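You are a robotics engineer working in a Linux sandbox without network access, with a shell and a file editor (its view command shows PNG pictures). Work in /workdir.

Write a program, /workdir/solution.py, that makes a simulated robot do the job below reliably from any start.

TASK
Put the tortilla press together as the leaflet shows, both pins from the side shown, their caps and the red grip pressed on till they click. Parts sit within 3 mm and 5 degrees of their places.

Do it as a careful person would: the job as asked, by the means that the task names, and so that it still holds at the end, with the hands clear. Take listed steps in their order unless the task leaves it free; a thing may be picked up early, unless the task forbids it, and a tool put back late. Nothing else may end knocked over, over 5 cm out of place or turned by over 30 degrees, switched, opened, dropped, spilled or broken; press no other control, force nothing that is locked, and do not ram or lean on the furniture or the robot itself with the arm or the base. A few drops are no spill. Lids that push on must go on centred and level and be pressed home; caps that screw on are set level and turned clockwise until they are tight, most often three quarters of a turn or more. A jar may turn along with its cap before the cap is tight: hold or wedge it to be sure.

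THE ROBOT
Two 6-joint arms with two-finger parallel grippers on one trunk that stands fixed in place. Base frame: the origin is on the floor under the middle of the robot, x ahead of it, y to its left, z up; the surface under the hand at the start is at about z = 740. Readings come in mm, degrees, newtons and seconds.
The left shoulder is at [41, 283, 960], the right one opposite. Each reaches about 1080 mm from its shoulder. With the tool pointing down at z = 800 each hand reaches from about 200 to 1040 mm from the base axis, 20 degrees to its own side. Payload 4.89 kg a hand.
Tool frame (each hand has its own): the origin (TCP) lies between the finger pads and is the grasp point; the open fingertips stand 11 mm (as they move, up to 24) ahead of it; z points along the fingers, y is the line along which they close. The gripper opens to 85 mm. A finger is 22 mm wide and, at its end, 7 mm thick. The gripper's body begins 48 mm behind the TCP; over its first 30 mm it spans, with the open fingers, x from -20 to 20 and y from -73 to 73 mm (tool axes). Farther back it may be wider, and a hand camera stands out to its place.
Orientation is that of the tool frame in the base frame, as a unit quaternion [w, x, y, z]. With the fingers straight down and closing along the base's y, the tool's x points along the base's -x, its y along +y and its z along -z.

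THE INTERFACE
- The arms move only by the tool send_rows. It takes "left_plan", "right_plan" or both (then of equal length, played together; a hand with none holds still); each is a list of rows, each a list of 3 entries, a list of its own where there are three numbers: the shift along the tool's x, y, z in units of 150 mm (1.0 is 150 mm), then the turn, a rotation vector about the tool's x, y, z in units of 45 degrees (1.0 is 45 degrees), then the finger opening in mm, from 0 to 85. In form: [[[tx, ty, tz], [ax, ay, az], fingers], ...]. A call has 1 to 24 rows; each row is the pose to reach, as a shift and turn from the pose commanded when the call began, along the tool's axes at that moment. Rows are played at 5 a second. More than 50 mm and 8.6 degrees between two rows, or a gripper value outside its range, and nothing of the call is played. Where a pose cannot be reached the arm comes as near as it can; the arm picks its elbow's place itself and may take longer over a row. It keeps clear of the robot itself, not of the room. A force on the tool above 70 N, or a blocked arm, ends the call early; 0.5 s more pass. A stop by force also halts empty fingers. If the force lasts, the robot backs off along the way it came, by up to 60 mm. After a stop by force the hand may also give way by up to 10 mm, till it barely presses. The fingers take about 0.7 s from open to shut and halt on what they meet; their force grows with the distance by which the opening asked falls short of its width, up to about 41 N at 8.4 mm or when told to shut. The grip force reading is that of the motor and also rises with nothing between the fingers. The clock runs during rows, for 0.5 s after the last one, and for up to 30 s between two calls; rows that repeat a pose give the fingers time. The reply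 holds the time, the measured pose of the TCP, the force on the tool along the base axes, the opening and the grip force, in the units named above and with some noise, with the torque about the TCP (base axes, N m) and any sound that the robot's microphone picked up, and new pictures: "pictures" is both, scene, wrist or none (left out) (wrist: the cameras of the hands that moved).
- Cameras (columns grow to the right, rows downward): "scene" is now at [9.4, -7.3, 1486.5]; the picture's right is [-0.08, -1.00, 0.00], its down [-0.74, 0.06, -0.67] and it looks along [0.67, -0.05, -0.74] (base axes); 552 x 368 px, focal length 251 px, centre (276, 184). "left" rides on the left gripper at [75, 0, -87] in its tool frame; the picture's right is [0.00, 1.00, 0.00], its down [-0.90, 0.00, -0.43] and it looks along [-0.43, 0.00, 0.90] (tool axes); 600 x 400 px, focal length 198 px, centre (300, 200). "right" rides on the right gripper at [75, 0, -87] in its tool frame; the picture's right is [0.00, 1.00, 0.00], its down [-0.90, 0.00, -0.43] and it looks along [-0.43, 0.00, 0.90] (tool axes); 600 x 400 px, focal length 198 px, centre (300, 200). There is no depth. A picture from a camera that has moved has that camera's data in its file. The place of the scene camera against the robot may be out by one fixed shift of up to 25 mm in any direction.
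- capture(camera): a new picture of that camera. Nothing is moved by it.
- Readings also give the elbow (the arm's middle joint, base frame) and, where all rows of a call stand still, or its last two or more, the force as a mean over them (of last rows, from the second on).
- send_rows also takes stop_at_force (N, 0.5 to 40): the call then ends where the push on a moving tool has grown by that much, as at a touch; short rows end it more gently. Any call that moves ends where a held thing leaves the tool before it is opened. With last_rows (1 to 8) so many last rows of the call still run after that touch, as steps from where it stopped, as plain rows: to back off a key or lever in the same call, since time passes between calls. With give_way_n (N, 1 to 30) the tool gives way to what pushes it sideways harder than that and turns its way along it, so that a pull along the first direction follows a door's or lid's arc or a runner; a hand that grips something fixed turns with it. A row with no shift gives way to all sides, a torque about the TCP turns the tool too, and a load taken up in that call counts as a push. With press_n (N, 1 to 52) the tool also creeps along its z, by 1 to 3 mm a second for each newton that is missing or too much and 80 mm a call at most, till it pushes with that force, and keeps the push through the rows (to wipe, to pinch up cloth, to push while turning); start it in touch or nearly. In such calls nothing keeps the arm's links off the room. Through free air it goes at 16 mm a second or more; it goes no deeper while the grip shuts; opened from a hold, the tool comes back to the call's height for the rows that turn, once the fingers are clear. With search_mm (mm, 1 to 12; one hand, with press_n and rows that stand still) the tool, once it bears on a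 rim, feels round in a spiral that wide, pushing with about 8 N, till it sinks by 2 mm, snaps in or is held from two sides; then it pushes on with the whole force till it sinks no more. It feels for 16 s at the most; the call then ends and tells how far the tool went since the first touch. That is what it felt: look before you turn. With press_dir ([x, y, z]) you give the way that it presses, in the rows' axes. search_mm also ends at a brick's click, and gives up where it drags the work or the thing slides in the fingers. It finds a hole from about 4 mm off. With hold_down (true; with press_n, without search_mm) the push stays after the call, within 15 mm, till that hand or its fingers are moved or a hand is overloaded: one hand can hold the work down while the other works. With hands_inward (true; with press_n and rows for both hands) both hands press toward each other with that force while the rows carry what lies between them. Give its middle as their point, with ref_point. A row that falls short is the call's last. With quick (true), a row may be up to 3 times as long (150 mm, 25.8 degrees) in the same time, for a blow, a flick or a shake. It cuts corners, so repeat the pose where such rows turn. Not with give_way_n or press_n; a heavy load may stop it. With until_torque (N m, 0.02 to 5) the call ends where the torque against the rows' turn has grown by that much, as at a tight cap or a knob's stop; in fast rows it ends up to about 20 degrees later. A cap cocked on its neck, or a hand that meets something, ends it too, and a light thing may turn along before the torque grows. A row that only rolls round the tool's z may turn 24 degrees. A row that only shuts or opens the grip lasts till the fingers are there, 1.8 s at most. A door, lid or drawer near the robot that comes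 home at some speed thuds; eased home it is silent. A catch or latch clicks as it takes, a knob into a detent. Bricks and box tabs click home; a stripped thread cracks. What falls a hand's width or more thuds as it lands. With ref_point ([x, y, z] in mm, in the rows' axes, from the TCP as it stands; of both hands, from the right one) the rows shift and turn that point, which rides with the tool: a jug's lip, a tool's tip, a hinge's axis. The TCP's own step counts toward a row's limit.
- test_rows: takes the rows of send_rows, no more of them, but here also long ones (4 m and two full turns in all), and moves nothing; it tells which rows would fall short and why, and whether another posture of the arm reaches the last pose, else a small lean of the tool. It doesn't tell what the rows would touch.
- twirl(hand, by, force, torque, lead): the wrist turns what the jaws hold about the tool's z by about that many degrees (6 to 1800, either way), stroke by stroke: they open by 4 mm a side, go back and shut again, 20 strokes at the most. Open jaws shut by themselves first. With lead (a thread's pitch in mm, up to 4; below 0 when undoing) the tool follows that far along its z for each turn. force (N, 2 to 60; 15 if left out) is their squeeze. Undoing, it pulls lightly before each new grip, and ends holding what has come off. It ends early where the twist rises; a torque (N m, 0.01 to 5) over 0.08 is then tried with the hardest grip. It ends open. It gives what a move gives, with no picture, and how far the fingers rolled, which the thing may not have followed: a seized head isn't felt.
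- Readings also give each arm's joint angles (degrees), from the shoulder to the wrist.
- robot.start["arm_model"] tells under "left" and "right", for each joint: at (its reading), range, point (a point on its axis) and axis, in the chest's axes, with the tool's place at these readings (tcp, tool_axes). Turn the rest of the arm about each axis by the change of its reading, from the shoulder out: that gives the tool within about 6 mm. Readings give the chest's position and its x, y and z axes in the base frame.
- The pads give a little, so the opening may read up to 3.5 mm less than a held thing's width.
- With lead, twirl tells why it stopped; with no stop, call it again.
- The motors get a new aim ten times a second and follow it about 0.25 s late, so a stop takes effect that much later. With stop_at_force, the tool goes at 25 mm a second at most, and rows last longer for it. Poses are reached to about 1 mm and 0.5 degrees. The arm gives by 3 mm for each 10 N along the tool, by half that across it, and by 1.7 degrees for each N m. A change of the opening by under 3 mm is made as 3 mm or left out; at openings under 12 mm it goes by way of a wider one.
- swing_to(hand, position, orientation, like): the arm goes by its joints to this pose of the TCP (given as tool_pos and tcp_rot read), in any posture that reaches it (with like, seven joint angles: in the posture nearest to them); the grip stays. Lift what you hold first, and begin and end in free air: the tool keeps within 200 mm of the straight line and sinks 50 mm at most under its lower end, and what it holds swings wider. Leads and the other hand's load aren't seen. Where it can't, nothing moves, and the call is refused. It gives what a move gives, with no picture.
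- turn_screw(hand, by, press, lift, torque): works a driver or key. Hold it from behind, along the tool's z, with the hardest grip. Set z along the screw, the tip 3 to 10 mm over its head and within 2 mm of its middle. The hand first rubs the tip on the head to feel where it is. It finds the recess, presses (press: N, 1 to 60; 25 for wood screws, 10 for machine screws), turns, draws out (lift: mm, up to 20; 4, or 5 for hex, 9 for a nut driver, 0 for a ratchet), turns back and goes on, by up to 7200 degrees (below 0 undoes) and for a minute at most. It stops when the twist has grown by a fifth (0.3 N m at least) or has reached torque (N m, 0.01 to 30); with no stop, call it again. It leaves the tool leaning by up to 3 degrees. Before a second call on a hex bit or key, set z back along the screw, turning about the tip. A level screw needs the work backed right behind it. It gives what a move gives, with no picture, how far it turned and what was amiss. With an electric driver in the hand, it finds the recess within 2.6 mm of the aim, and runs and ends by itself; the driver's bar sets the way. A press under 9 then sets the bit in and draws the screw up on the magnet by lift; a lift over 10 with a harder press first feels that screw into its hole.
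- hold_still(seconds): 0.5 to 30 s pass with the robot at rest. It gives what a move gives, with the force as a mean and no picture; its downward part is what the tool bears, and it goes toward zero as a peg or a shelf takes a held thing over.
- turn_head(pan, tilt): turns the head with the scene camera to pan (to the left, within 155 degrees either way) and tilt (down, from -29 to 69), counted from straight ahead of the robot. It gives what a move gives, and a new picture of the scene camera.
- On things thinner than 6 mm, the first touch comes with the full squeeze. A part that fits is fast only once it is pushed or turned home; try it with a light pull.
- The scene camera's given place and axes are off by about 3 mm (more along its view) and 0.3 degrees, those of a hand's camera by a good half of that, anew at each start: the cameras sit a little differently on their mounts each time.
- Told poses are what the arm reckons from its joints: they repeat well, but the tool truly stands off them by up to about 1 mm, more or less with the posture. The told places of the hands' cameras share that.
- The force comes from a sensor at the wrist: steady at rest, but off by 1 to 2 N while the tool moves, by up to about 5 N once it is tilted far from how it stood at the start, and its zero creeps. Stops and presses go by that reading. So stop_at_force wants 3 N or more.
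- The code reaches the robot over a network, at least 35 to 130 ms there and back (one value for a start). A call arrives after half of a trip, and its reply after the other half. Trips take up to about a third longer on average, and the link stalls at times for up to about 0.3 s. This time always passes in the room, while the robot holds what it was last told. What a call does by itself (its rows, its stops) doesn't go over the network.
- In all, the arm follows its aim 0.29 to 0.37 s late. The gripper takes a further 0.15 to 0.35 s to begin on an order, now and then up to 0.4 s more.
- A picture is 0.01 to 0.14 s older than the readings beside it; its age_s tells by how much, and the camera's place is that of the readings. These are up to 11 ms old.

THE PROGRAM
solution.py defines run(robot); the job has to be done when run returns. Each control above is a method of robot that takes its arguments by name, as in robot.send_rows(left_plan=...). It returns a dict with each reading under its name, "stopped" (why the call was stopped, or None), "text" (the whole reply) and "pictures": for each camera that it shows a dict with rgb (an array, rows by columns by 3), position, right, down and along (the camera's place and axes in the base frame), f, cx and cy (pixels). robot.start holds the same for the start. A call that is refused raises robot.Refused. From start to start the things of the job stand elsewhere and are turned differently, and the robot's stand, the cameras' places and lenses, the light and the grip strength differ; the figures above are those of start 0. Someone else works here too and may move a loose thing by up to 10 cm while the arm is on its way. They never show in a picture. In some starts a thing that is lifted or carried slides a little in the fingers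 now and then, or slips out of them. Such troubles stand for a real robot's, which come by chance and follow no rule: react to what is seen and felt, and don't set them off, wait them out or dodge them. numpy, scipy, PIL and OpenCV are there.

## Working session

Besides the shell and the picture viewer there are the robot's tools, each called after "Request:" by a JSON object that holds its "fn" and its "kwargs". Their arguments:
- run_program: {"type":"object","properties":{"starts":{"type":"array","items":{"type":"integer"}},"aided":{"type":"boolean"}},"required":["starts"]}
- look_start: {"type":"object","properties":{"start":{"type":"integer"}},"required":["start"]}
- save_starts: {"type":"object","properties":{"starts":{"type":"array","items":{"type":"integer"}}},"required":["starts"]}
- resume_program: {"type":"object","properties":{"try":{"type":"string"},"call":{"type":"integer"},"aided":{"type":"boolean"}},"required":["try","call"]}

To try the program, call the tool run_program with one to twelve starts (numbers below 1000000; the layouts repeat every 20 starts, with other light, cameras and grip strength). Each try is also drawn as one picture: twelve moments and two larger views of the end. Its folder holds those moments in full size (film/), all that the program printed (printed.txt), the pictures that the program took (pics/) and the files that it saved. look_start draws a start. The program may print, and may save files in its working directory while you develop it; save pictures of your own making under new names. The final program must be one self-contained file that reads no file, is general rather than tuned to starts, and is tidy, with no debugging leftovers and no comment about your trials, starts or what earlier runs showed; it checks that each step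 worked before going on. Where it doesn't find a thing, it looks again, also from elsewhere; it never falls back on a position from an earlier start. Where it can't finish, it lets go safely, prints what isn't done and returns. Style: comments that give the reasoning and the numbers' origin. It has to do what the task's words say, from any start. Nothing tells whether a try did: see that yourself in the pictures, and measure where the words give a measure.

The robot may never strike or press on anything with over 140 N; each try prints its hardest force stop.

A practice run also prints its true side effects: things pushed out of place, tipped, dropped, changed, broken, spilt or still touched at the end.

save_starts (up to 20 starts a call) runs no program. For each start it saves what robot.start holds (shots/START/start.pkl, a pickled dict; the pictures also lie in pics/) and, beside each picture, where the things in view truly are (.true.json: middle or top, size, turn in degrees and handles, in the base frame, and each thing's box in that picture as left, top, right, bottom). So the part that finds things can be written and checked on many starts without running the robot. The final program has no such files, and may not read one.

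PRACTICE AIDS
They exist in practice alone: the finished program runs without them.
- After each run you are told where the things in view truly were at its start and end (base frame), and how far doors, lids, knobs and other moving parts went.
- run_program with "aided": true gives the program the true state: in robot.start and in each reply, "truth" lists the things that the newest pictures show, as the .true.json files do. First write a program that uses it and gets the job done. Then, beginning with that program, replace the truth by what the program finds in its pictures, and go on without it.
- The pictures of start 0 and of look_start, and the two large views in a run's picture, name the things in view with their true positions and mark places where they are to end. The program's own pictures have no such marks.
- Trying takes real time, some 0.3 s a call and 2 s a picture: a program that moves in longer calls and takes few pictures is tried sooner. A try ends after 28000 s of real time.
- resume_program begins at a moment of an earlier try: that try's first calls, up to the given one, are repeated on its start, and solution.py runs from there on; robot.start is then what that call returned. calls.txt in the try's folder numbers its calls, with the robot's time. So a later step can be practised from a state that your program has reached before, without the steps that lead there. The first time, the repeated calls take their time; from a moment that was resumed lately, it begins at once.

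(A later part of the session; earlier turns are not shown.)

```bash
cd /workdir && cat src/c_vision.py src/d_hand.py
```

```text
# ------------------------------------------------------------------ seeing

class Body:
    """A shape at a pose. A fit may move it by about `play` (shifts and turns in its own axes),
    and moves it along with the body that it is `on`."""

    def __init__(self, shape, T, play=None, on=None):
        self.shape, self.T, self.play, self.on = shape, T, play, on
        self.match = 0      # the share of its outline that the last fit found in the pictures


class View:
    """A picture from the camera pose T, with the bodies (grippers) that stood in it.

    Light and colour cast differ, so colours are judged against the table's in the same picture:
    by the log ratios red/green and blue/green, which shadows leave alone, and by log brightness.
    The limits lie between the values measured on the table (0, 0, 0), on bare metal (0.3, 0.45, 0.3),
    wood (0.75, -0.4, 0.1), brass (0.8, -1.2, 0.1), the grip (2.7, 0.1, -1.3) and black (0.3, 0.5, -2.4).
    """

    def __init__(self, picture, T, hiders=(), play=None):
        self.T, self.hiders, self.play, self.on = T, list(hiders), play, None
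        self.f, self.centre = picture["f"], np.array([picture["cx"], picture["cy"]]) - 0.5
        self.size = np.array(picture["rgb"].shape[1::-1])
        light = (picture["rgb"].astype("f4") / 255) ** 2.2 + 0.002
        red, green, blue = np.log(light).transpose(2, 0, 1)
        greenness = 2 * green - red - blue
        lit = green > np.percentile(green, 35)
        table = lit & (green - red > np.percentile((green - red)[lit], 75) - 0.1) & (greenness > 0.3)
        self.light = light / np.median(light[table] if table.any() else light[lit], 0)
        red, green, blue = np.log(self.light).transpose(2, 0, 1)
        a, b, level = red - green, blue - green, (red + green + blue) / 3
        self.colours = {
            "black": ramp(level, -0.4, -3.0) * ramp(a, 1.6, 1.0),
            "grey": ramp(b, 0.05, 0.35) * ramp(level, -1.9, -1.0) * ramp(a, 1.2, 0.8),
            "brass": ramp(b, -0.45, -1.1) * ramp(a, 2.2, 1.7),
            "red": ramp(a, 1.2, 2.2),
            "any": 1 - ramp(np.hypot(a, b), 0.4, 0.15) * ramp(level, -1.9, -1.1)}

    def pixels(self, points):
        """Where points given in the camera's axes show."""
        return self.centre + self.f * points[..., :2] / np.maximum(points[..., 2:], 1e-3)

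    def depth(self, body, pixels):
        """The depth at which each pixel meets a body."""
        T = inv(body.T) @ self.T
        rays = np.c_[(pixels - self.centre) / self.f, np.ones(len(pixels))]
        return body.shape.hit(T[:3, 3], rays @ T[:3, :3].T)

    def outline(self, body, others):
        """Points (in the body's axes) on the part of its outline that must show, and their outward normals."""
        T, points, normals = inv(self.T) @ body.T, [np.zeros((0, 3))], [np.zeros((0, 2))]
        for piece in body.shape.pieces:
            corners = carry(T, piece)
            if corners[:, 2].min() < 15:
                continue
            ring = ConvexHull(self.pixels(corners)).vertices
            ring = np.r_[ring, ring[0]]
            sides = np.diff(self.pixels(corners[ring]), axis=0)
            ends = np.r_[0, np.cumsum(norm(sides, axis=1))]
            s = np.arange(0.7, ends[-1], max(1.5, ends[-1] / 400))
            side = sides[np.searchsorted(ends, s) - 1]
            points.append(np.stack([np.interp(s, ends, c) for c in piece[ring].T], 1))
            normals.append(side[:, ::-1] * (1, -1) / norm(side, axis=1)[:, None])
        points, normals = np.vstack(points), np.vstack(normals)
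        seen = carry(T, points)
        pixels = self.pixels(seen)
        shows = ((pixels > 4) & (pixels < self.size - 5)).all(1)
        # An edge is lost behind a nearer thing, and in front of one of its own colour.
        for other in [*others, *self.hiders]:
            limit = np.inf if other.shape.colour == body.shape.colour else seen[shows, 2]
            beside = pixels + (0.2 if other is body else -1.5) * normals
            shows[shows] = ((self.depth(other, (pixels + 2 * normals)[shows]) >= limit)
                            & (self.depth(other, beside[shows]) >= (limit if other is body else seen[shows, 2] - 3)))
        return points[shows], normals[shows]

    def edges(self, colour, pixels, normals, reach):
        """How far out along each normal this colour ends (within `reach` pixels), and how clearly (0 to 1)."""
        steps = np.arange(-reach - 2, reach + 2.1, 0.5)
        lines = pixels[:, None] + steps[:, None] * normals[:, None]
        share = sample(self.colours[colour], lines)
        fall = (share[:, :-8] + share[:, 2:-6] - share[:, 6:-2] - share[:, 8:]) / 2
        best = (fall * np.exp(-(steps[4:-4] / reach) ** 2 / 2)).argmax(1)
        offset, clear = steps[4 + best], fall[np.arange(len(best)), best]
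        # Blur mixes light, so the true edge lies half way between the light inside and outside. That
        # is judged along the direction in colour space that shading of either side disturbs least.
        near = np.linspace(-2.5, 2.5, 21)
        light = sample(self.light, pixels[:, None] + (offset[:, None] + near)[..., None] * normals[:, None])
        inner, outer = light[:, :3].mean(1), light[:, -3:].mean(1)
        spread = sum(c[:, :, None] * c[:, None] + 0.01 * (c ** 2).sum(1)[:, None, None] * np.eye(3)
                     for c in (inner, outer)) + 1e-6 * np.eye(3)
        way = np.linalg.solve(spread, (inner - outer)[..., None])
        inside = ((light - outer[:, None]) @ way)[..., 0] / ((inner - outer)[:, None] @ way + 1e-9)[..., 0]
        return offset + 0.25 * (ramp(inside, 0.3, 0.7).sum(1) - len(near) / 2), clear

    def chart(self, colour, xs, ys, z, hiders=()):
        """How far each cell of a level grid has this colour; nan where the cell doesn't show."""
        coarse = np.mgrid[0:self.size[1] + 1:4, 0:self.size[0] + 1:4][::-1].transpose(1, 2, 0)
        hidden = np.any([np.isfinite(self.depth(b, coarse.reshape(-1, 2))) for b in [*self.hiders, *hiders]], 0)
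        cells = np.stack(np.meshgrid(xs, ys, [z], indexing="ij"), -1)[:, :, 0]
        pixels = np.clip(self.pixels(carry(inv(self.T), cells)), -9, 9999)
        shows = ((pixels > 0) & (pixels < self.size - 1)).all(-1)
        shows &= sample(hidden.reshape(coarse.shape[:2]).astype("f4"), pixels / 4) < 0.2
        return np.where(shows, sample(self.colours[colour], pixels), np.nan)

    def search(self, shape, rest, around, radius, hiders=()):
        """Where a shape, lying as in the pose `rest` but for a turn and a shift, may be: [(score, pose)].

        The score is the share of its colour within its outline less that in a band round it. Paper in
        the band counts against it too, which rules out the parts that are printed on the leaflet.
        """
        corners = carry(rest, np.vstack(shape.pieces))
        middle = np.r_[(corners.max(0) + corners.min(0))[:2] / 2, np.median(corners[:, 2])]
        span, eye = norm(corners - middle, axis=1).max(), self.T[:3, 3]
        spot = np.r_[around[:2], middle[2]]
        cell = max(span / 50, 0.8 * norm(spot - eye) / self.f)
        half, band = int(1.2 * span / cell) + 8, np.ones((7, 7))
        grid = cell * np.arange(-int(radius / cell) - half, int(radius / cell) + half + 1)
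        own, paper = (np.nan_to_num(self.chart(c, spot[0] + grid, spot[1] + grid, spot[2], hiders), nan=0.5)
                      for c in (shape.colour, "grey"))
        poses, scores = [], []
        for turn in np.linspace(0, 360, int(np.clip(0.8 * span, 24, 90)), endpoint=False):
            poses.append(pose(spot, turn * Z) @ pose(-middle) @ rest)
            inside = np.zeros((2 * half + 1,) * 2, "u1")
            for piece in shape.pieces:
                rays = carry(poses[-1], piece) - eye
                shadow = (eye + rays * (spot[2] - eye[2]) / np.minimum(rays[:, 2:], -20) - spot)[:, 1::-1]
                cv2.fillConvexPoly(inside, cv2.convexHull(np.int32(np.rint(shadow / cell + half))), 1)
            ring = cv2.dilate(inside, band) - inside
            inside, ring = (np.float32(m / max(m.sum(), 1)) for m in (inside, ring))
            scores.append(cv2.matchTemplate(own, inside - ring, cv2.TM_CCORR))
            if shape.colour != "grey":
                scores[-1] -= cv2.matchTemplate(paper, ring, cv2.TM_CCORR) / 2
        best, turns = np.max(scores, 0), np.argmax(scores, 0)
        peaks = np.argwhere((best > 0.15) & (best == ndimage.maximum_filter(best, int(1.5 * span / cell))))
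        found = [(best[i, j], pose((grid[i + half], grid[j + half], 0)) @ poses[turns[i, j]]) for i, j in peaks]
        return sorted(found, key=lambda f: -f[0])[:4]


def sample(image, pixels):
    return cv2.remap(image, pixels.astype("f4"), None, cv2.INTER_LINEAR)


def fit(bodies, views, reach=8):
    """Move the bodies and views that have play till the outlines lie on the pictures' edges.

    Gauss-Newton steps with a shrinking search along the outline; edges that disagree lose their weight.
    Blur and mirroring swell or shrink an outline by some tenths of a pixel. That is an unknown of its
    own for each body in each view, or it would be mistaken for a change of distance.
    """
    free = [thing for thing in [*bodies, *views] if thing.play is not None]
    slot = {id(thing): slice(6 * i, 6 * i + 6) for i, thing in enumerate(free)}
    expected = {id(thing): thing.T for thing in free}
    pairs = list(itertools.product(views, enumerate(bodies)))
    play = np.concatenate([thing.play for thing in free] + [np.full(len(pairs), 0.4)]) + 1e-3
    # Neighbouring points on an edge err alike, so each one counts as good to only 1.5 pixels.
    stiffness, shift = (1.5 / play) ** 2, np.zeros(len(play))
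    for reach in (reach, reach, 0.6 * reach, 3, 2, 2):
        shift[6 * len(free):] = 0
        rows, misses, weights, owners = [np.zeros((0, len(shift)))], [[]], [[]], [[]]
        for swell, (view, (number, body)) in enumerate(pairs, 6 * len(free)):
            points, normals = view.outline(body, bodies)
            if len(points) == 0:
                continue
            seen = carry(inv(view.T) @ body.T, points)
            miss, clear = view.edges(body.shape.colour, view.pixels(seen), normals, reach)
            # Pixels along the normal for each mm that the point moves in the camera's axes.
            slope = view.f / seen[:, 2:] * np.c_[normals, -(normals * seen[:, :2]).sum(1) / seen[:, 2]]
            row = np.zeros((len(points), len(shift)))
            row[:, swell] = 1
            for thing, sign in ((body, 1), (body.on, 1), (view, -1)):
                if id(thing) in slot:
                    T = inv(thing.T) @ view.T
                    pull = sign * slope @ T[:3, :3].T
                    row[:, slot[id(thing)]] = np.c_[pull, np.radians(np.cross(carry(T, seen), pull))]
            rows.append(row)
            misses.append(miss)
            weights.append(ramp(clear, 0.12, 0.4))
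            owners.append(np.full(len(points), number))
        rows, misses, weights, owners = (np.concatenate(c) for c in (rows, misses, weights, owners))
        step = np.zeros(len(shift))
        for scale in (reach, reach / 2, reach / 4, reach / 4):
            w = weights / (1 + ((misses - rows @ step) / scale) ** 2) ** 2
            step = np.linalg.solve((rows.T * w) @ rows + np.diag(stiffness), rows.T @ (w * misses) - stiffness * shift)
        shift += step
        for thing in free:
            change = shift[slot[id(thing)]]
            thing.T = expected[id(thing)] @ pose(change[:3], change[3:])
            if id(thing.on) in slot:
                thing.T = thing.on.T @ inv(expected[id(thing.on)]) @ thing.T
    found = weights / (1 + ((misses - rows @ step) / 0.7) ** 4)
    for number, body in enumerate(bodies):
        body.match = found[owners == number].sum() / max((owners == number).sum(), 12)


# ------------------------------------------------------------------ moving

class Trouble(Exception):
    """A step did not go as it should; it may be tried again."""


class Hand:
    """One arm with its gripper and its camera."""

    def __init__(self, robot, side):
        self.robot, self.side, self.other = robot, side, None
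        self.outward = 1 if side == "left" else -1
        self.shoulder = np.array([60, 420 * self.outward])      # the first joint's axis, from arm_model
        self.read(robot.start)
        self.aim, self.opening = self.T, 85     # what was last asked of it
        self.part = self.held = None            # what it holds, and its pose in the tool's frame
        self.clicks = 0
        picture, camera = robot.start["pictures"][side], np.eye(4)
        axes = np.transpose([picture[k] for k in ("right", "down", "along")])
        camera[:3] = np.c_[Rotation.from_matrix(axes).as_matrix(), picture["position"]]
        self.mount, self.calibrated = inv(self.T) @ camera, False

    def read(self, reply):
        self.T = pose(reply[self.side + "_tool_pos"])
        self.T[:3, :3] = Rotation.from_quat(np.roll(reply[self.side + "_tcp_rot"], -1)).as_matrix()
        self.force, self.gap = np.array(reply[self.side + "_ft_force"]), reply[self.side + "_finger_gap"]

    def gripper(self):
        return Body(Shape("black", *pads(self.gap), *linkage(self.gap)), self.T)

    def picture(self):
        return self.robot.capture(camera=self.side)["pictures"][self.side]

    def look(self, play=None):
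        return View(self.picture(), self.T @ self.mount, [self.gripper(), self.other.gripper()], play)

    def find_mount(self):
        """How the camera sits on its mount (some 2 mm off), from where the open pads show: (match, pose)."""
        view = View(self.picture(), self.mount, [Body(Shape("any", *linkage(self.gap)), np.eye(4))],
                    play=(3, 3, 3, 0.15, 0.15, 0.15))
        # The pads' rounded corners show as if they ended at x = 8.5.
        body = Body(Shape("any", *pads(self.gap, near=8.5)), np.eye(4))
        fit([body], [view])
        return body.match, view.T

    def arm(self, T):
        """The arm's compass direction and its stretch for a tool pose (from arm_model: the wrist lies
        242 mm behind the TCP and 134 mm inward of the arm's plane)."""
        x, y = carry(T, -242 * Z)[:2] - self.shoulder
        stretch = np.hypot(x, y)
        return np.degrees(np.arctan2(y, x) + self.outward * np.arcsin(min(134 / stretch, 1))), stretch

    def wrist(self, T):
        """The last joint's turn from the middle of its range of 175 degrees either way."""
        return wrap(heading(T) - 180 - self.arm(T)[0])

    def route(self, goals, step):
        """Poses through the goals, close enough for rows; the wrist never turns through its stop."""
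        poses = [self.aim]
        for goal in goals:
            start = poses[-1]
            spin = self.wrist(goal) - self.wrist(start) + self.arm(goal)[0] - self.arm(start)[0]
            lean = twist(inv(pose(turn=spin * Z) @ start) @ goal)[3:]
            shift = goal[:3, 3] - start[:3, 3]
            count = int(max(norm(shift) / step, (abs(spin) + norm(lean)) / 8)) + 1
            for t in np.arange(1, count + 1) / count:
                poses.append(pose(turn=t * spin * Z) @ start @ pose(turn=t * lean))
                poses[-1][:3, 3] = start[:3, 3] + t * shift
        return poses[1:] + poses[-1:]

    def move(self, *goals, step=40, touch=None):
        """Go through the goals. With `touch` (N) go slowly, and tell if the force grew by that much."""
        stopped = play({self: self.route(goals, 8 if touch else step)}, touch)
        if not stopped:
            miss = twist(inv(self.aim) @ self.T)
            if norm(miss[:3]) > 6 or norm(miss[3:]) > 4:
                self.aim = self.T       # a pose that is out of reach does not become the commanded one
                raise Trouble(f"the {self.side} hand did not get where it should")
            # After a stop the commanded pose is known only roughly; each reading at rest narrows it down.
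            self.aim = self.aim @ pose(0.4 * miss[:3], 0.4 * miss[3:])
        return stopped

    def feel(self, goal):
        """Go straight to a goal in short steps, giving way sideways. Tells how far short of it that ends.

        A chamfer that guides a part in pushes back with up to 7 N, and at 7 N the base begins to slide.
        So the hand waits at that force, and gives up only if yielding sideways doesn't free the part.
        The arm itself gives by 0.15 mm for each newton sideways; the reading is good to 1.5 N.
        """
        shift = goal[:3, 3] - self.aim[:3, 3]
        way, rest, left, give, strained = shift / norm(shift), self.force, norm(shift), np.zeros(3), 0
        while True:
            against = (rest - self.force) @ way
            strained = strained + 1 if against > 4.5 else 0
            if strained > 4 or left == 0 and against <= 4.5:
                return (goal - self.T)[:3, 3] @ way
            aside = self.force - rest + against * way
            give += 0.25 * aside * (1 - 1.5 / max(norm(aside), 1.5))
            if against < 6.5:
                left = max(left - 2.5, 0)
            play({self: [pose(give - left * way) @ goal] * 4})

    def grip(self, opening):
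        self.opening, self.part = opening, None
        play({self: [self.aim] * 4})


def play(paths, touch=None):
    """Send the hands along their poses together. Tells whether a touch ended it."""
    length = max(map(len, paths.values()))
    paths = {hand: path + path[-1:] * (length - len(path)) for hand, path in paths.items()}
    first = next(iter(paths))
    for begin in range(0, length, 24):
        request = {"stop_at_force": touch} if touch else {}
        for hand, path in paths.items():
            twists = [twist(inv(hand.aim) @ T) for T in path[begin:begin + 24]]
            request[hand.side + "_plan"] = [[list(t[:3] / 150), list(t[3:] / 45), hand.opening] for t in twists]
        try:
            reply = first.robot.send_rows(**request)
        except first.robot.Refused as refusal:
            raise Trouble(f"a move was refused: {refusal}")
        for hand in (first, first.other):
            hand.read(reply)
            hand.clicks += any(line.startswith("heard") and ("snap" in line or "click" in line)
                               for line in reply["text"].splitlines())
        for hand, path in paths.items():
            hand.aim = hand.T if reply["stopped"] else path[:begin + 24][-1]
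        for hand in (first, first.other):
            if hand.part and hand.gap < hand.part.widths[0] - 2:
                name, hand.part = hand.part.name, None
                raise Trouble(f"the {name} slipped out of the fingers")
        if reply["stopped"]:
            if touch and "as much as was asked" in reply["stopped"]:
                return True
            raise Trouble(reply["stopped"])
    return False
```

```bash
cd /workdir && sed -n 1,300p src/e_job.py
```

```text
# ------------------------------------------------------------------ the parts

class Part:
    """A kind of part.

    grasp:  the tool's pose on it, in its frame; `side` tells the hand, and `widths` the finger gaps on it.
    rests:  how it may lie, over the table and but for a turn about the vertical.
    turns:  the turns about the vertical that a rough look can't tell apart.
    play:   how far it may shift and turn on its seat.
    """

    def __init__(self, name, shape, side, grasp, widths, rests, turns=(0,), play=(2, 1, 0.6, 15, 1.5, 1.5)):
        self.name, self.shape, self.side, self.grasp = name, shape, side, grasp
        self.widths, self.rests, self.turns, self.play = widths, rests, turns, play
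        self.six_sided = widths[0] != widths[1]     # it may be held across its flats or its corners
        corners, along = np.vstack(shape.pieces), X if self.six_sided else Y
        self.middle = (corners.min(0) + corners.max(0)) / 2
        self.ends = np.array([corners.min(0) * along, corners.max(0) * along])


# With the TCP 18 mm over a part's axis the fingertips end 6 mm under it, clear of what it lies on.
# The pin is held well back on its head, so that the fingers don't meet the fork before it is home.
# The lever lies on its board (22 mm) and the pins on their rest (15 mm), or else on the table.
THE_BASE = Part("base", BASE, None, None, (44, 44), [pose()], (0, 180))
THE_PLATE = Part("plate", PLATE, "left", upright((0, 0, 31), 270), (12, 12), [pose(), pose(23 * Z)],
                 play=(1, 1, 0.2, 0, 0, 1.5))
THE_LEVER = Part("lever", LEVER, "right", upright((0, -87, 18), 90), (16, 16), [pose(22 * Z), pose(10 * Z, X)],
                 play=(1, 1, 0.2, 0.1, 0, 1))
THE_PIN = Part("pin", PIN, "right", upright((12, 0, 18), 180), (16, 18.5), [pose(15 * Z), pose(8 * Z, -5 * Y)])
THE_CAP = Part("cap", CAP, "left", upright((5, 0, 17.5), 0), (16, 18.5), [pose(8 * Z)], range(0, 360, 45))
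THE_CAP_ON_END = Part("cap", CAP_ON_END, "left", upright((0, -5, 26), 270), (16, 18.5), [pose()], (0, 20, 40))
THE_GRIP = Part("grip", GRIP, "right", upright((5, 0, 18), 0), (23, 26.6), [pose(11.5 * Z)], (0, 180))

# In the leaflet's order: each part with its seat in the base's frame.
SEATS = {"plate": (THE_PLATE, pose(23 * Z)),
         "plate's pin": (THE_PIN, pose(LOW + 22 * X)),
         "plate's cap": (THE_CAP, pose(LOW - 31 * X, 180 * Z)),
         "lever": (THE_LEVER, pose(TALL)),
         "lever's pin": (THE_PIN, pose(TALL + 22 * X)),
         "lever's cap": (THE_CAP, pose(TALL - 31 * X, 180 * Z)),
         "grip": (THE_GRIP, pose(TALL - 200 * Y, -90 * Z))}

TABLE = 740         # the table's height, as the task tells it
CRUISE = 115        # the TCP over the table on the way: what it holds then clears the tall fork (68 mm)
SHAKE = (0.3, 0.3, 0.3, 0.05, 0.05, 0.05)       # the play of one hand's pictures against each other


def elbow_room(base, point):
    """How far a point lies outside the disc and the circles round the forks; those are widened by the pins,
    and the tall one's also by the spread of the fingers' links at its height."""
    local = carry(inv(base), point)[:2]
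    return min(norm(local - middle[:2]) - radius for middle, radius in ((0 * Z, 83), (LOW, 45), (TALL, 65)))


def pusher(T, lean):
    """The tool that pushes with its shut fingertips on the origin of T, along T's -x.

    It leans back, out of the other hand's way; its camera is then on top and looks along the push.
    """
    return T @ pose(turn=lean * Y) @ upright((0, 0, 0), 180) @ pose((-9.5, 0, -22.5))


# ------------------------------------------------------------------ the job

class Job:
    def __init__(self, robot):
        self.left, self.right = Hand(robot, "left"), Hand(robot, "right")
        self.left.other, self.right.other = self.right, self.left
        self.hands = {"left": self.left, "right": self.right}
        self.base = None        # the base's pose as last seen
        self.placed = False     # whether it stands where it can be worked on
        self.mounted = {}       # by name: where a part was last seen on the press, in the base's frame
        self.fast = set()       # the names of the parts that a click has fastened
        self.handled = None     # the name of the part that was last taken
        self.source = None      # where that part lay on the table
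        self.clicks = 0         # the clicks that had been heard by then
        self.strays = []        # where parts were found too near the press for the fingers
        self.overview, self.emptied = [], []        # pictures of the table, and places in them that are bare by now
        self.tries = collections.Counter()

    # ---- getting about

    def travel(self, hand, goal, opening=None):
        """Go to a goal, over all that stands on the table unless the goal is close by."""
        hand.opening = hand.opening if opening is None else opening
        if norm((goal - hand.aim)[:2, 3]) < 20:
            hand.move(goal)
        else:
            height = max(TABLE + CRUISE, goal[2, 3])
            hand.move(raised(hand.aim, max(height - hand.aim[2, 3], 0)), raised(goal, height - goal[2, 3]), goal)

    def park(self, hand):
        self.travel(hand, upright((480, 340 * hand.outward, TABLE + 200)))

    def look_down(self, hand, point, camera_side=180):
        """A picture from 150 mm over a point, or from as near as the arm gets without a full stretch."""
        out = point[:2] - hand.shoulder
        place = hand.shoulder + out * min(860 / norm(out), 1)
        self.travel(hand, upright((*place, TABLE + 150), camera_side), 85)
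        return hand.look()

    def close_on(self, hand, part, tool, room):
        """Come down on a part with this much room beside each finger, and shut them on it."""
        self.travel(hand, raised(tool, 30), part.widths[1] + 2 * room)
        # A touch up to 12 mm early may be the board that the part has come to lie on.
        if hand.move(tool, touch=5) and hand.T[2, 3] - tool[2, 3] > 12:
            raise Trouble(f"the fingers met something at the {part.name}")
        hand.grip(0)
        if not part.widths[0] - 2 < hand.gap < part.widths[1] + 2:
            raise Trouble(f"the fingers missed the {part.name}")

    def let_go(self, hand):
        hand.grip(min(hand.gap + 12, 85))
        hand.move(raised(hand.aim, 30), step=15)

    def recover(self):
        """Lay what is held back where it came from, open the fingers and lift the hands."""
        for hand, _ in itertools.product(self.hands.values(), range(2)):    # twice, in case of a stop
            with contextlib.suppress(Trouble):
                if hand.part:
                    tool = self.source @ inv(hand.held)
                    with contextlib.suppress(Trouble):      # then it is set down where the hand is
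                        self.travel(hand, raised(tool, 25))
                    hand.move(raised(hand.aim, tool[2, 3] - 12 - hand.aim[2, 3]), touch=4)
                if hand.opening == 0 and hand.gap > 5:
                    self.let_go(hand)
                self.park(hand)

    # ---- looking

    def calibrate(self, hand):
        """Calibrate a camera, with the pads in front of bare table."""
        results = []
        for x, y, side in ((380, 200, 180), (380, 330, 180), (420, 250, 180 + 90 * hand.outward)):
            self.travel(hand, upright((x, y * hand.outward, TABLE + 130), side), 85)
            results.append(hand.find_mount())
            if results[-1][0] > 0.7:
                break
        match, mount = max(results, key=lambda r: r[0])
        if match < 0.3:
            raise Trouble(f"the {hand.side} camera does not show its fingers")
        hand.mount, hand.calibrated = mount, True

    def survey(self):
        """Picture the whole table from above the leaflet's top (265 mm), each time from other places."""
        x, y = ((0, 0), (-20, 60), (10, -40))[self.tries["survey"] % 3]
        self.tries["survey"] += 1
        self.overview, self.emptied = [], []
        for ahead in (490, 830):
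            for hand in self.hands.values():
                self.travel(hand, upright((ahead + x, (210 + y) * hand.outward, TABLE + 290)), 85)
            self.overview += [hand.look() for hand in self.hands.values()]

    def press(self, slack=1.5):
        """The base and what is on it, as bodies by name."""
        if self.base is None:
            return {}
        base = Body(BASE, self.base, (slack, slack, 0.6, 0.1, 0.1, slack / 2))
        return {"base": base} | {name: Body(SEATS[name][0].shape, self.base @ T, SEATS[name][0].play, base)
                                 for name, T in self.mounted.items()}

    def refine(self, part, guess, views, turns):
        """The best fit of a part near a guess, out of its ways of resting and these turns about its middle."""
        others = [Body(b.shape, b.T) for b in self.press().values()]
        middle, bodies = carry(guess, part.middle), []
        for rest, turn in itertools.product(part.rests, turns):
            T = pose(TABLE * Z, (heading(guess) + turn) * Z) @ rest
            # Along the line of sight the outline stays where it is.
            ray, shift = middle - views[-1].T[:3, 3], middle - carry(T, part.middle)
            bodies.append(Body(part.shape, pose(shift - ray * shift[2] / ray[2]) @ T, (8, 8, 0.5, 0.1, 0.1, 15)))
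            fit([bodies[-1], *others], [copy.copy(view) for view in views], 6)
        return max(bodies, key=lambda b: b.match)

    def recognise(self, part, view, around, radius):
        """The likeliest pose of a loose part in a view, with its merit (search score and match, up to 2)."""
        found = [(0, None)]
        alike = [body for body in self.press().values() if body.shape.colour == part.shape.colour]
        for score, T in view.search(part.shape, raised(part.rests[0], TABLE), around, radius, alike):
            middle = carry(T, part.middle)
            gone = view in self.overview and any(norm(middle - place) < 25 for place in self.emptied)
            if score > 0.3 and not gone and self.hands[part.side or "left"].arm(upright(middle))[1] < 1100:
                body = self.refine(part, T, [view], part.turns)
                found.append((score + body.match, body.T))
        return max(found, key=lambda f: f[0])

    def spot(self, part):
        """Roughly where a loose part lies, by the overview."""
        merit, T = max((self.recognise(part, view, view.T[:3, 3] + 130 * X, 330) for view in self.overview),
                       key=lambda f: f[0])
        if merit < 0.8:
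            raise Trouble(f"no {part.name} is in sight")
        return T

    def find(self, hand, part):
        """Exactly where a loose part lies: from above it, and then from just over its grasp."""
        around = carry(self.spot(part), part.middle)
        views = [self.look_down(hand, around)]
        merit, T = self.recognise(part, views[0], around, 110)
        for _ in range(3):
            if merit < 0.8:
                break
            tool = self.tool_on(hand, part, T)
            if T[2, 3] < TABLE + 20 and elbow_room(self.base, tool[:3, 3]) < 35:
                self.placed = False
                self.strays.append(tool[:3, 3])
                raise Trouble(f"the {part.name} lies too near the press")
            self.travel(hand, raised(tool, 45), 60)
            views.append(hand.look(SHAKE))
            body = self.refine(part, T, views, [turn for turn in part.turns if turn % 90 == 0])
            if part is THE_CAP:
                standing = self.refine(THE_CAP_ON_END, pose(T[:3, 3]), views, THE_CAP_ON_END.turns)
                if standing.match > body.match:
                    self.tip_over(hand, standing.T[:3, 3])
                    raise Trouble("the cap stood on its end")
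            # If it was moved in the meantime, the older pictures still fit but the newest doesn't.
            fit([still := Body(part.shape, body.T, (1, 1, 0.3, 0.1, 0.1, 1))], [copy.copy(views[-1])], 3)
            change, T = twist(inv(T) @ body.T), body.T
            if min(body.match, still.match) < 0.35:
                break
            if norm(change[:3]) < 8 and norm(change[3:]) < 20:
                return T
        raise Trouble(f"the {part.name} is not where it was")

    def tip_over(self, hand, place):
        """Set a standing cap down at a slant of 62 degrees; it falls onto its side from 47 on."""
        self.close_on(hand, THE_CAP_ON_END, pose(place) @ THE_CAP_ON_END.grasp, room=8)
        slanted = pose(place + 8.5 * Z, -62 * X) @ pose(-8.5 * Z) @ THE_CAP_ON_END.grasp
        hand.move(raised(hand.aim, 50), raised(slanted, 50))
        hand.move(slanted, touch=3)
        self.let_go(hand)

    def inspect(self, hand):
        """Look down on both forks and fit the whole press; see if the part last handled is on it."""
        self.park(hand.other)
        views = []
        for y in (15, 135):
            self.travel(hand, self.base @ upright((0, y, CRUISE + 10), 270), 85)
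            views.append(hand.look(SHAKE))
        name, fits = self.handled, []
        # A pin or the grip may have been left part way on.
        for out in (0, 15, 30) if name and SEATS[name][0] in (THE_PIN, THE_GRIP) else (0,):
            if name:
                self.mounted[name] = SEATS[name][1] @ pose(out * X)
            fits.append(self.press(slack=8))
            fit(list(fits[-1].values()), [copy.copy(view) for view in views], 14)
            if fits[-1][name or "base"].match > 0.6:
                break
        bodies = max(fits, key=lambda f: f[name or "base"].match)
        base = bodies.pop("base")
        if base.match < 0.3:
            self.base = None
            raise Trouble("the base is not where it was")
        self.base = flat(base.T, TABLE)
        for name, body in bodies.items():
            if body.match > 0.3:
                self.mounted[name] = flat(inv(base.T) @ body.T, SEATS[name][1][2, 3])
            elif name not in self.fast or body.match < 0.2:
                del self.mounted[name]
                self.fast.discard(name)

    def off(self, name):
        """By how much a part's ends are off their places: the most along the base's x, and along its y."""
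        part, seat = SEATS[name]
        if name not in self.mounted:
            return np.full(2, np.inf)
        return np.abs(carry(self.mounted[name], part.ends) - carry(seat, part.ends)).max(0)[:2]

    def sight(self, hand, watched):
        """Measure how the part lies in the fingers, and the press beside it in the same pictures.

        The hand's own camera looks down on both; the other one, if it watches, adds the heights.
        """
        part = hand.part
        views = [hand.look()] + ([hand.other.look((1.5, 1.5, 1.5, 0.15, 0.15, 0.15))] if watched else [])
        bodies = self.press()
        # A six-sided part is taken across its corners; a smaller gap tells that it has rolled onto its flats.
        roll = pose(turn=30 * X * (part.six_sided and hand.gap < np.mean(part.widths)))
        # The pads leave it free to slide between them. Only a pin is held so far from its centre of mass
        # that it may also swing about the line that they close along.
        axes, swings = np.abs(hand.held[:3, :3].T), (0, -15, -30, 15) if part is THE_PIN else (0,)
        play = np.r_[axes @ (4, 0.4, 4 if watched else 2), axes @ (8 if watched else 0.5, 1 + 9 * any(swings), 0.8)]
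        fixed = [Body(b.shape, b.T) for b in bodies.values()]
        tries = []
        for x, z, swing in [(0, 0, swing) for swing in swings] + [(0, 6, 0), (0, -6, 0), (-7, 0, 0), (7, 0, 0)]:
            slid = pose((x, 0, 18 + z), swing * Y) @ pose(-18 * Z)
            tries.append(Body(part.shape, hand.T @ slid @ hand.held @ roll, play))
            fit([tries[-1], *fixed], [copy.copy(view) for view in views])
            if tries[-1].match > 0.7:
                break
        held = max(tries, key=lambda b: b.match + 0.1 * (b is tries[0]))
        fit([held, *bodies.values()], views, 5)
        if held.match < 0.3:
            raise Trouble(f"the {part.name} does not lie in the fingers as it should")
        if max(body.match for body in bodies.values()) < 0.3:
            raise Trouble("the base is not where it was")
        self.base = flat(bodies["base"].T, TABLE)
        hand.held = inv(hand.T) @ (level(held.T) if part.six_sided else held.T)
        return bodies

    # ---- the base
```

```bash
cd /workdir && sed -n 300,600p src/e_job.py
```

```text
    # ---- the base

    def find_base(self):
        """Find the base in the overview; once the plate hides it, by the plate."""
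        self.base = None
        if self.handled and (T := self.spot(THE_PLATE))[2, 3] > TABLE + 12:
            self.base = flat(T, TABLE)
            return
        self.placed = False
        self.base = flat(self.spot(THE_BASE), TABLE)

    def clearance(self):
        """A function that tells how far points on the table lie from all things but the base."""
        xs, ys = np.arange(200, 1000, 4.), np.arange(-400, 400, 4.)
        shadow = Body(Shape("black", turned(Z, (0, 95), (23, 95)), box(-34, 34, -126, 128, 0, 70)), self.base)
        charts = [view.chart("any", xs, ys, TABLE, [shadow]) for view in self.overview]
        taken = np.fmin.reduce(charts)
        local = carry(inv(self.base), np.stack(np.meshgrid(xs, ys, [TABLE], indexing="ij"), -1)[:, :, 0])
        taken = np.where(np.isnan(taken), norm(local, axis=-1) > 200, taken > 0.6)
        distance = 4 * ndimage.distance_transform_edt(~ndimage.binary_opening(taken, np.ones((2, 2))))
        return lambda p: ndimage.map_coordinates(distance, [(p[..., 0] - xs[0]) / 4, (p[..., 1] - ys[0]) / 4], order=1)

    def work_place(self):
        """Where to put the base: the straight slide and the turn on the spot that keep it best clear of all."""
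        clear = self.clearance()
        # Circles (middle, radius) that cover the base with the fingers on a fork, and the hands' lanes to the low fork.
        body = np.array([[0, 0, 0, 83], [0, -95, 0, 36], [0, 97, 0, 36]])
        lanes = np.array([[x, -99, 0, 20] for x in (-100, -60, 60, 100, 125)])

        def room(T, circles):
            return (clear(carry(T, circles[:, :3])) - circles[:, 3]).min()

        turn, plans = wrap(-90 - heading(self.base)), []
        for x, y in itertools.product(range(475, 641, 15), range(-105, 106, 15)):
            shift = np.r_[(x, y) - self.base[:2, 3], 0]
            slide = min(room(pose(t * shift) @ self.base, body) + 20 * (1 - t) for t in np.linspace(0.15, 1, 10))
            spin = min(room(pose(shift) @ self.base @ pose(turn=t * turn * Z), body) for t in np.linspace(0, 1, 13))
            there = pose((x, y, TABLE), -90 * Z)
            work = room(there, np.vstack([body, lanes]))
            crowding = sum(max(60 - elbow_room(there, stray), 0) for stray in self.strays[-1:])
            merit = min(slide, spin, work, 30) + min(work, 60) / 5 - np.hypot(x - 540, y) / 30 - 3 * crowding
            plans.append((merit, x, y))
        return np.array([*max(plans)[1:], TABLE])

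    def drag(self, hand, shift, turn):
        """Slide the base and turn it, by the cheeks of a fork that has no pin yet, or else by the lever."""
        holds = [(THE_BASE, hole) for hole, pin in ((LOW, "plate's pin"), (TALL, "lever's pin"))
                 if pin not in self.mounted] or [(THE_LEVER, TALL + (0, -35, 18))]
        ways = []
        for (part, point), side in itertools.product(holds, (90, 270)):
            path = [pose(t * shift) @ self.base @ pose(turn=t * turn * Z) @ upright(point, side)
                    for t in np.linspace(0, 1, 8)]
            wrist = np.abs(np.unwrap([hand.wrist(T) for T in path], period=360)).max()
            stretch = max(hand.arm(T)[1] for T in path)
            # Within the arm's means, the fork that leads is best: the base then trails behind it.
            lead = (path[0] - self.base)[:3, 3] @ shift / 30
            ways.append((100 * (max(wrist - 168, 0) + max(stretch - 880, 0)) + wrist - lead, part, path))
        _, part, path = min(ways, key=lambda w: w[0])
        self.close_on(hand, part, path[0], room=11)
        hand.move(*path[1:])
        self.let_go(hand)

    def place_base(self):
        """Slide the base (2 kg, nothing to lift it by) in front of the robot, with the tall fork away from it.

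        There the right hand reaches the pins' side of both forks, and the left hand the caps' side. The
        fork creeps out of the pads by an eighth of the way, so it is taken anew after 55 mm or 30 degrees.
        """
        goal, facing = self.work_place(), heading(self.base)
        hand = self.left if self.base[1, 3] > 0 else self.right
        self.park(hand.other)
        for _ in range(24):
            if self.mounted:
                self.inspect(hand)
            else:
                around, self.base = self.base[:3, 3], None
                merit, T = self.recognise(THE_BASE, self.look_down(hand, around, heading(hand.aim)), around, 110)
                if merit < 0.8:
                    raise Trouble("the base is not where it was")
                self.base = flat(T, TABLE)
            shift = goal - self.base[:3, 3]
            facing = -90 if norm(shift) < 35 else facing
            turn = wrap(facing - heading(self.base))
            if norm(shift) < 20 and abs(turn) < 6:
                self.placed = True
                return
            shift, turn = shift * min(55 / norm(shift), 1), np.clip(turn, -30, 30)
            self.drag(hand, shift, turn)
            self.base = pose(shift) @ self.base
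        raise Trouble("the base does not follow the hand")

    # ---- putting together

    def tool_on(self, hand, part, T):
        """The tool's pose on a part. Short of the wrist's stop, the fingers turn the part the rest of the way."""
        wrist = hand.wrist(T @ part.grasp)
        return T @ part.grasp @ pose(turn=(wrist - np.clip(wrist, -171, 171)) * Z)

    def take(self, name):
        """Pick a part up, from the press if it lies there amiss, or else from the table."""
        part = SEATS[name][0]
        hand = self.hands[part.side]
        self.park(hand.other)
        if name in self.mounted:
            T = self.base @ self.mounted.pop(name)
        else:
            T = self.source = self.find(hand, part)
        self.handled, self.clicks = name, hand.clicks
        self.close_on(hand, part, self.tool_on(hand, part, T), room=8)
        hand.part, hand.held = part, inv(part.grasp)
        self.emptied.append(carry(T, part.middle))
        # The lever's bar is 16 mm wide and 14 mm high: the gap tells if it has fallen onto its side.
        return self.hand_over(hand) if part is THE_LEVER and hand.gap < 15 else hand

    def hand_over(self, giver):
        """Give the lever a quarter roll: the other hand takes it by its other faces, 50 mm nearer its eye."""
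        taker, grasp = giver.other, pose(50 * Y) @ THE_LEVER.grasp
        meeting = pose((490, 0, TABLE + 200), 90 * Z)
        tool = meeting @ pose(turn=45 * taker.outward * Y) @ grasp
        self.travel(giver, meeting @ pose(turn=45 * giver.outward * Y) @ THE_LEVER.grasp)
        self.travel(taker, tool @ pose(-60 * Z), 36)
        taker.move(tool, touch=5)
        taker.grip(0)
        if taker.gap < 15:
            raise Trouble("the other hand missed the lever")
        taker.part, taker.held = THE_LEVER, inv(grasp)
        giver.grip(36)
        giver.move(giver.aim @ pose(-60 * Z))
        self.park(giver)
        return taker

    def lay_in(self, name):
        """Lay the plate or the lever on the press, with its eye between its fork's cheeks."""
        hand, seat = self.take(name), SEATS[name][1]
        for _ in range(3):
            # 28 mm up, the eye is just over the cheeks.
            self.travel(hand, raised(self.base @ seat @ inv(hand.held), 28))
            tool = self.sight(hand, watched=False)["base"].T @ seat @ inv(hand.held)
            hand.move(raised(tool, 26))
            hand.move(raised(tool, -8), touch=4)
            if hand.T[2, 3] - tool[2, 3] < 12:      # on top of a cheek it would be 21
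                return self.let_go(hand)
        raise Trouble(f"the {name}'s eye does not enter the fork")

    def touch_with(self, hand, T, lean):
        """Bring the shut fingertips up against the origin of T, along its -x."""
        self.travel(hand, pusher(T @ pose(15 * X), lean), 0)
        hand.move(pusher(T, lean), touch=4)

    def slide_on(self, name, guide, way, short):
        """Slide a pin, a cap or the grip along its axis to its seat on the part `guide`.

        It engages `way` mm before its seat, and is on if it gets to within `short` mm of it. The other
        hand watches from the side; under a cap it backs the pin's head as well.
        """
        (part, seat), begun = SEATS[name], name in self.mounted
        target = self.base @ seat
        hand = self.take(name)

        def tool(*place, turn=0):
            return target @ pose(place, turn * Z) @ inv(hand.held)

        if begun:
            hand.move(tool(way + 5, 0, 0), step=8)
        if part is THE_PIN:
            self.travel(hand.other, pusher(target @ pose(-72 * X, 180 * Z), 50), 0)
        elif part is THE_CAP:
            self.touch_with(hand.other, self.base @ SEATS[guide][1] @ pose(17 * X), 50)
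        else:
            self.travel(hand.other, pusher(target @ pose((10, -75, 0), -90 * Z), 50), 0)
        watching = hand.other.aim
        # The pin is shown to the watching hand aslant and clear of the fork, so that any sag shows.
        place, turn = ((way + 30, 0, 10), 50) if part is THE_PIN else ((way + 16, 0, 0), 0)
        self.travel(hand, tool(*place, turn=turn))
        # A part finds its way in from 2 mm off, but the grip from only 1 mm too low.
        for y, z in ((0, 0.3), (0, 1.8), (1.8, 0.3), (-1.8, 0.3), (0, -1.5)):
            guided = self.sight(hand, watched=True)[guide].T
            target = level(guided @ (inv(SEATS[guide][1]) if guide in SEATS else np.eye(4)) @ seat)
            if part is THE_PIN:     # the pin's hand would meet the watching one with its camera
                hand.other.move(watching @ pose(-110 * Z))
            hand.move(tool(place[0], y, z), tool(way + 5, y, z), step=15)
            if hand.feel(tool(0, y, z)) < short:
                return self.let_go(hand)
            hand.move(tool(place[0], y, z), tool(*place, turn=turn), step=8)
            hand.other.move(watching)
        raise Trouble(f"the {name} does not go on")

    def press_home(self, name, backing, lean):
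        """Push a cap or the grip on till it clicks, against the other hand at `backing` (base's frame).

        The base alone would slide at 7 N. The arms give by 3 mm for each 10 N, so each step of 1.5 mm
        adds 5 N; a push fit takes 45 N at most.
        """
        part = SEATS[name][0]
        hand = self.hands[part.side]
        ways = {}
        for h, T in ((hand, self.mounted[name] @ pose(part.ends[1])), (hand.other, backing)):
            self.touch_with(h, self.base @ T, lean)
            ways[h] = -(self.base @ T)[:3, 0]
        starts, rest = {h: h.aim for h in ways}, {h: h.force for h in ways}
        for step in np.arange(1.5, 30, 1.5):
            if hand.clicks > self.clicks or max((rest[h] - h.force) @ way for h, way in ways.items()) > 54:
                break
            play({h: [pose(step * way) @ starts[h]] * 2 for h, way in ways.items()})
        play({h: h.route([pose(-8 * way) @ starts[h]], 4) for h, way in ways.items()})
        if hand.clicks == self.clicks:
            raise Trouble(f"the {name} did not click")
        self.fast |= set(itertools.takewhile(lambda n: n != name, SEATS)) | {name}

    def centre(self, name):
        """The hinges have play, 2.5 degrees either way: shutting the fingers on a part sets it straight."""
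        part, seat = SEATS[name]
        hand = self.hands[part.side]
        self.park(hand.other)
        self.close_on(hand, part, self.base @ seat @ part.grasp, room=14)
        self.let_go(hand)

    def next_step(self):
        """The first thing in the leaflet's order that the last inspection found wanting."""
        def crooked(leaf, held_by):
            # Half the task's 3 mm at first; then more, so that a bias of the pictures can't hold the job up.
            return self.off(held_by)[0] > 1.5 + 0.5 * self.tries[self.centre, held_by]

        for leaf in ("plate", "lever"):
            pin, cap = f"{leaf}'s pin", f"{leaf}'s cap"
            if cap not in self.fast:
                # The pin's tip draws an eye into line from 2.2 mm off. If it fails twice, the eye is laid anew.
                if pin not in self.mounted and (
                        (self.off(leaf) > (6, 2.2)).any() or
                        self.tries[self.slide_on, pin] >= 2 * self.tries[self.lay_in, leaf] > 0):
                    return self.lay_in, leaf
                if cap in self.mounted:
                    return self.press_home, cap, SEATS[pin][1] @ pose(17 * X), 50
                if self.off(pin)[0] > 10:
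                    return self.slide_on, pin, "base", 55, 8
                return self.slide_on, cap, pin, 11, 3
            if list(self.mounted)[-1] == cap and crooked(leaf, leaf):
                return self.centre, leaf
        if "grip" not in self.mounted:
            return self.slide_on, "grip", "lever", 50, 25
        if "grip" not in self.fast:
            return self.press_home, "grip", pose((0, 115, 48), 90 * Z), 15
        if crooked("lever", "grip"):
            return self.centre, "grip"
        return None

    def work(self):
        """Carry on with the job from whatever state it is in."""
        for hand in self.hands.values():
            if not hand.calibrated:
                self.calibrate(hand)
        self.survey()
        if self.base is None or not self.placed:
            self.find_base()
        if not self.placed:
            self.place_base()
            self.survey()
        while True:
            self.inspect(self.hands[SEATS[self.handled or "plate"][0].side])
            step = self.next_step()
            if step is None or self.tries[step[:2]] == 8:
                return
            self.tries[step[:2]] += 1
            step[0](*step[1:])


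def run(robot):
    job = Job(robot)
    for _ in range(24):
        try:
            job.work()
            break
        except Trouble as trouble:
            print(f"Looking again: {trouble}.")
            job.recover()
    job.recover()
    # The grip hides the lever's end, and tells for it.
    undone = [name for name in SEATS if name not in job.fast or name != "lever" and job.off(name).max() > 3]
    print("Not done: " + ", ".join(undone) + "." if undone else "The press is put together.")
```

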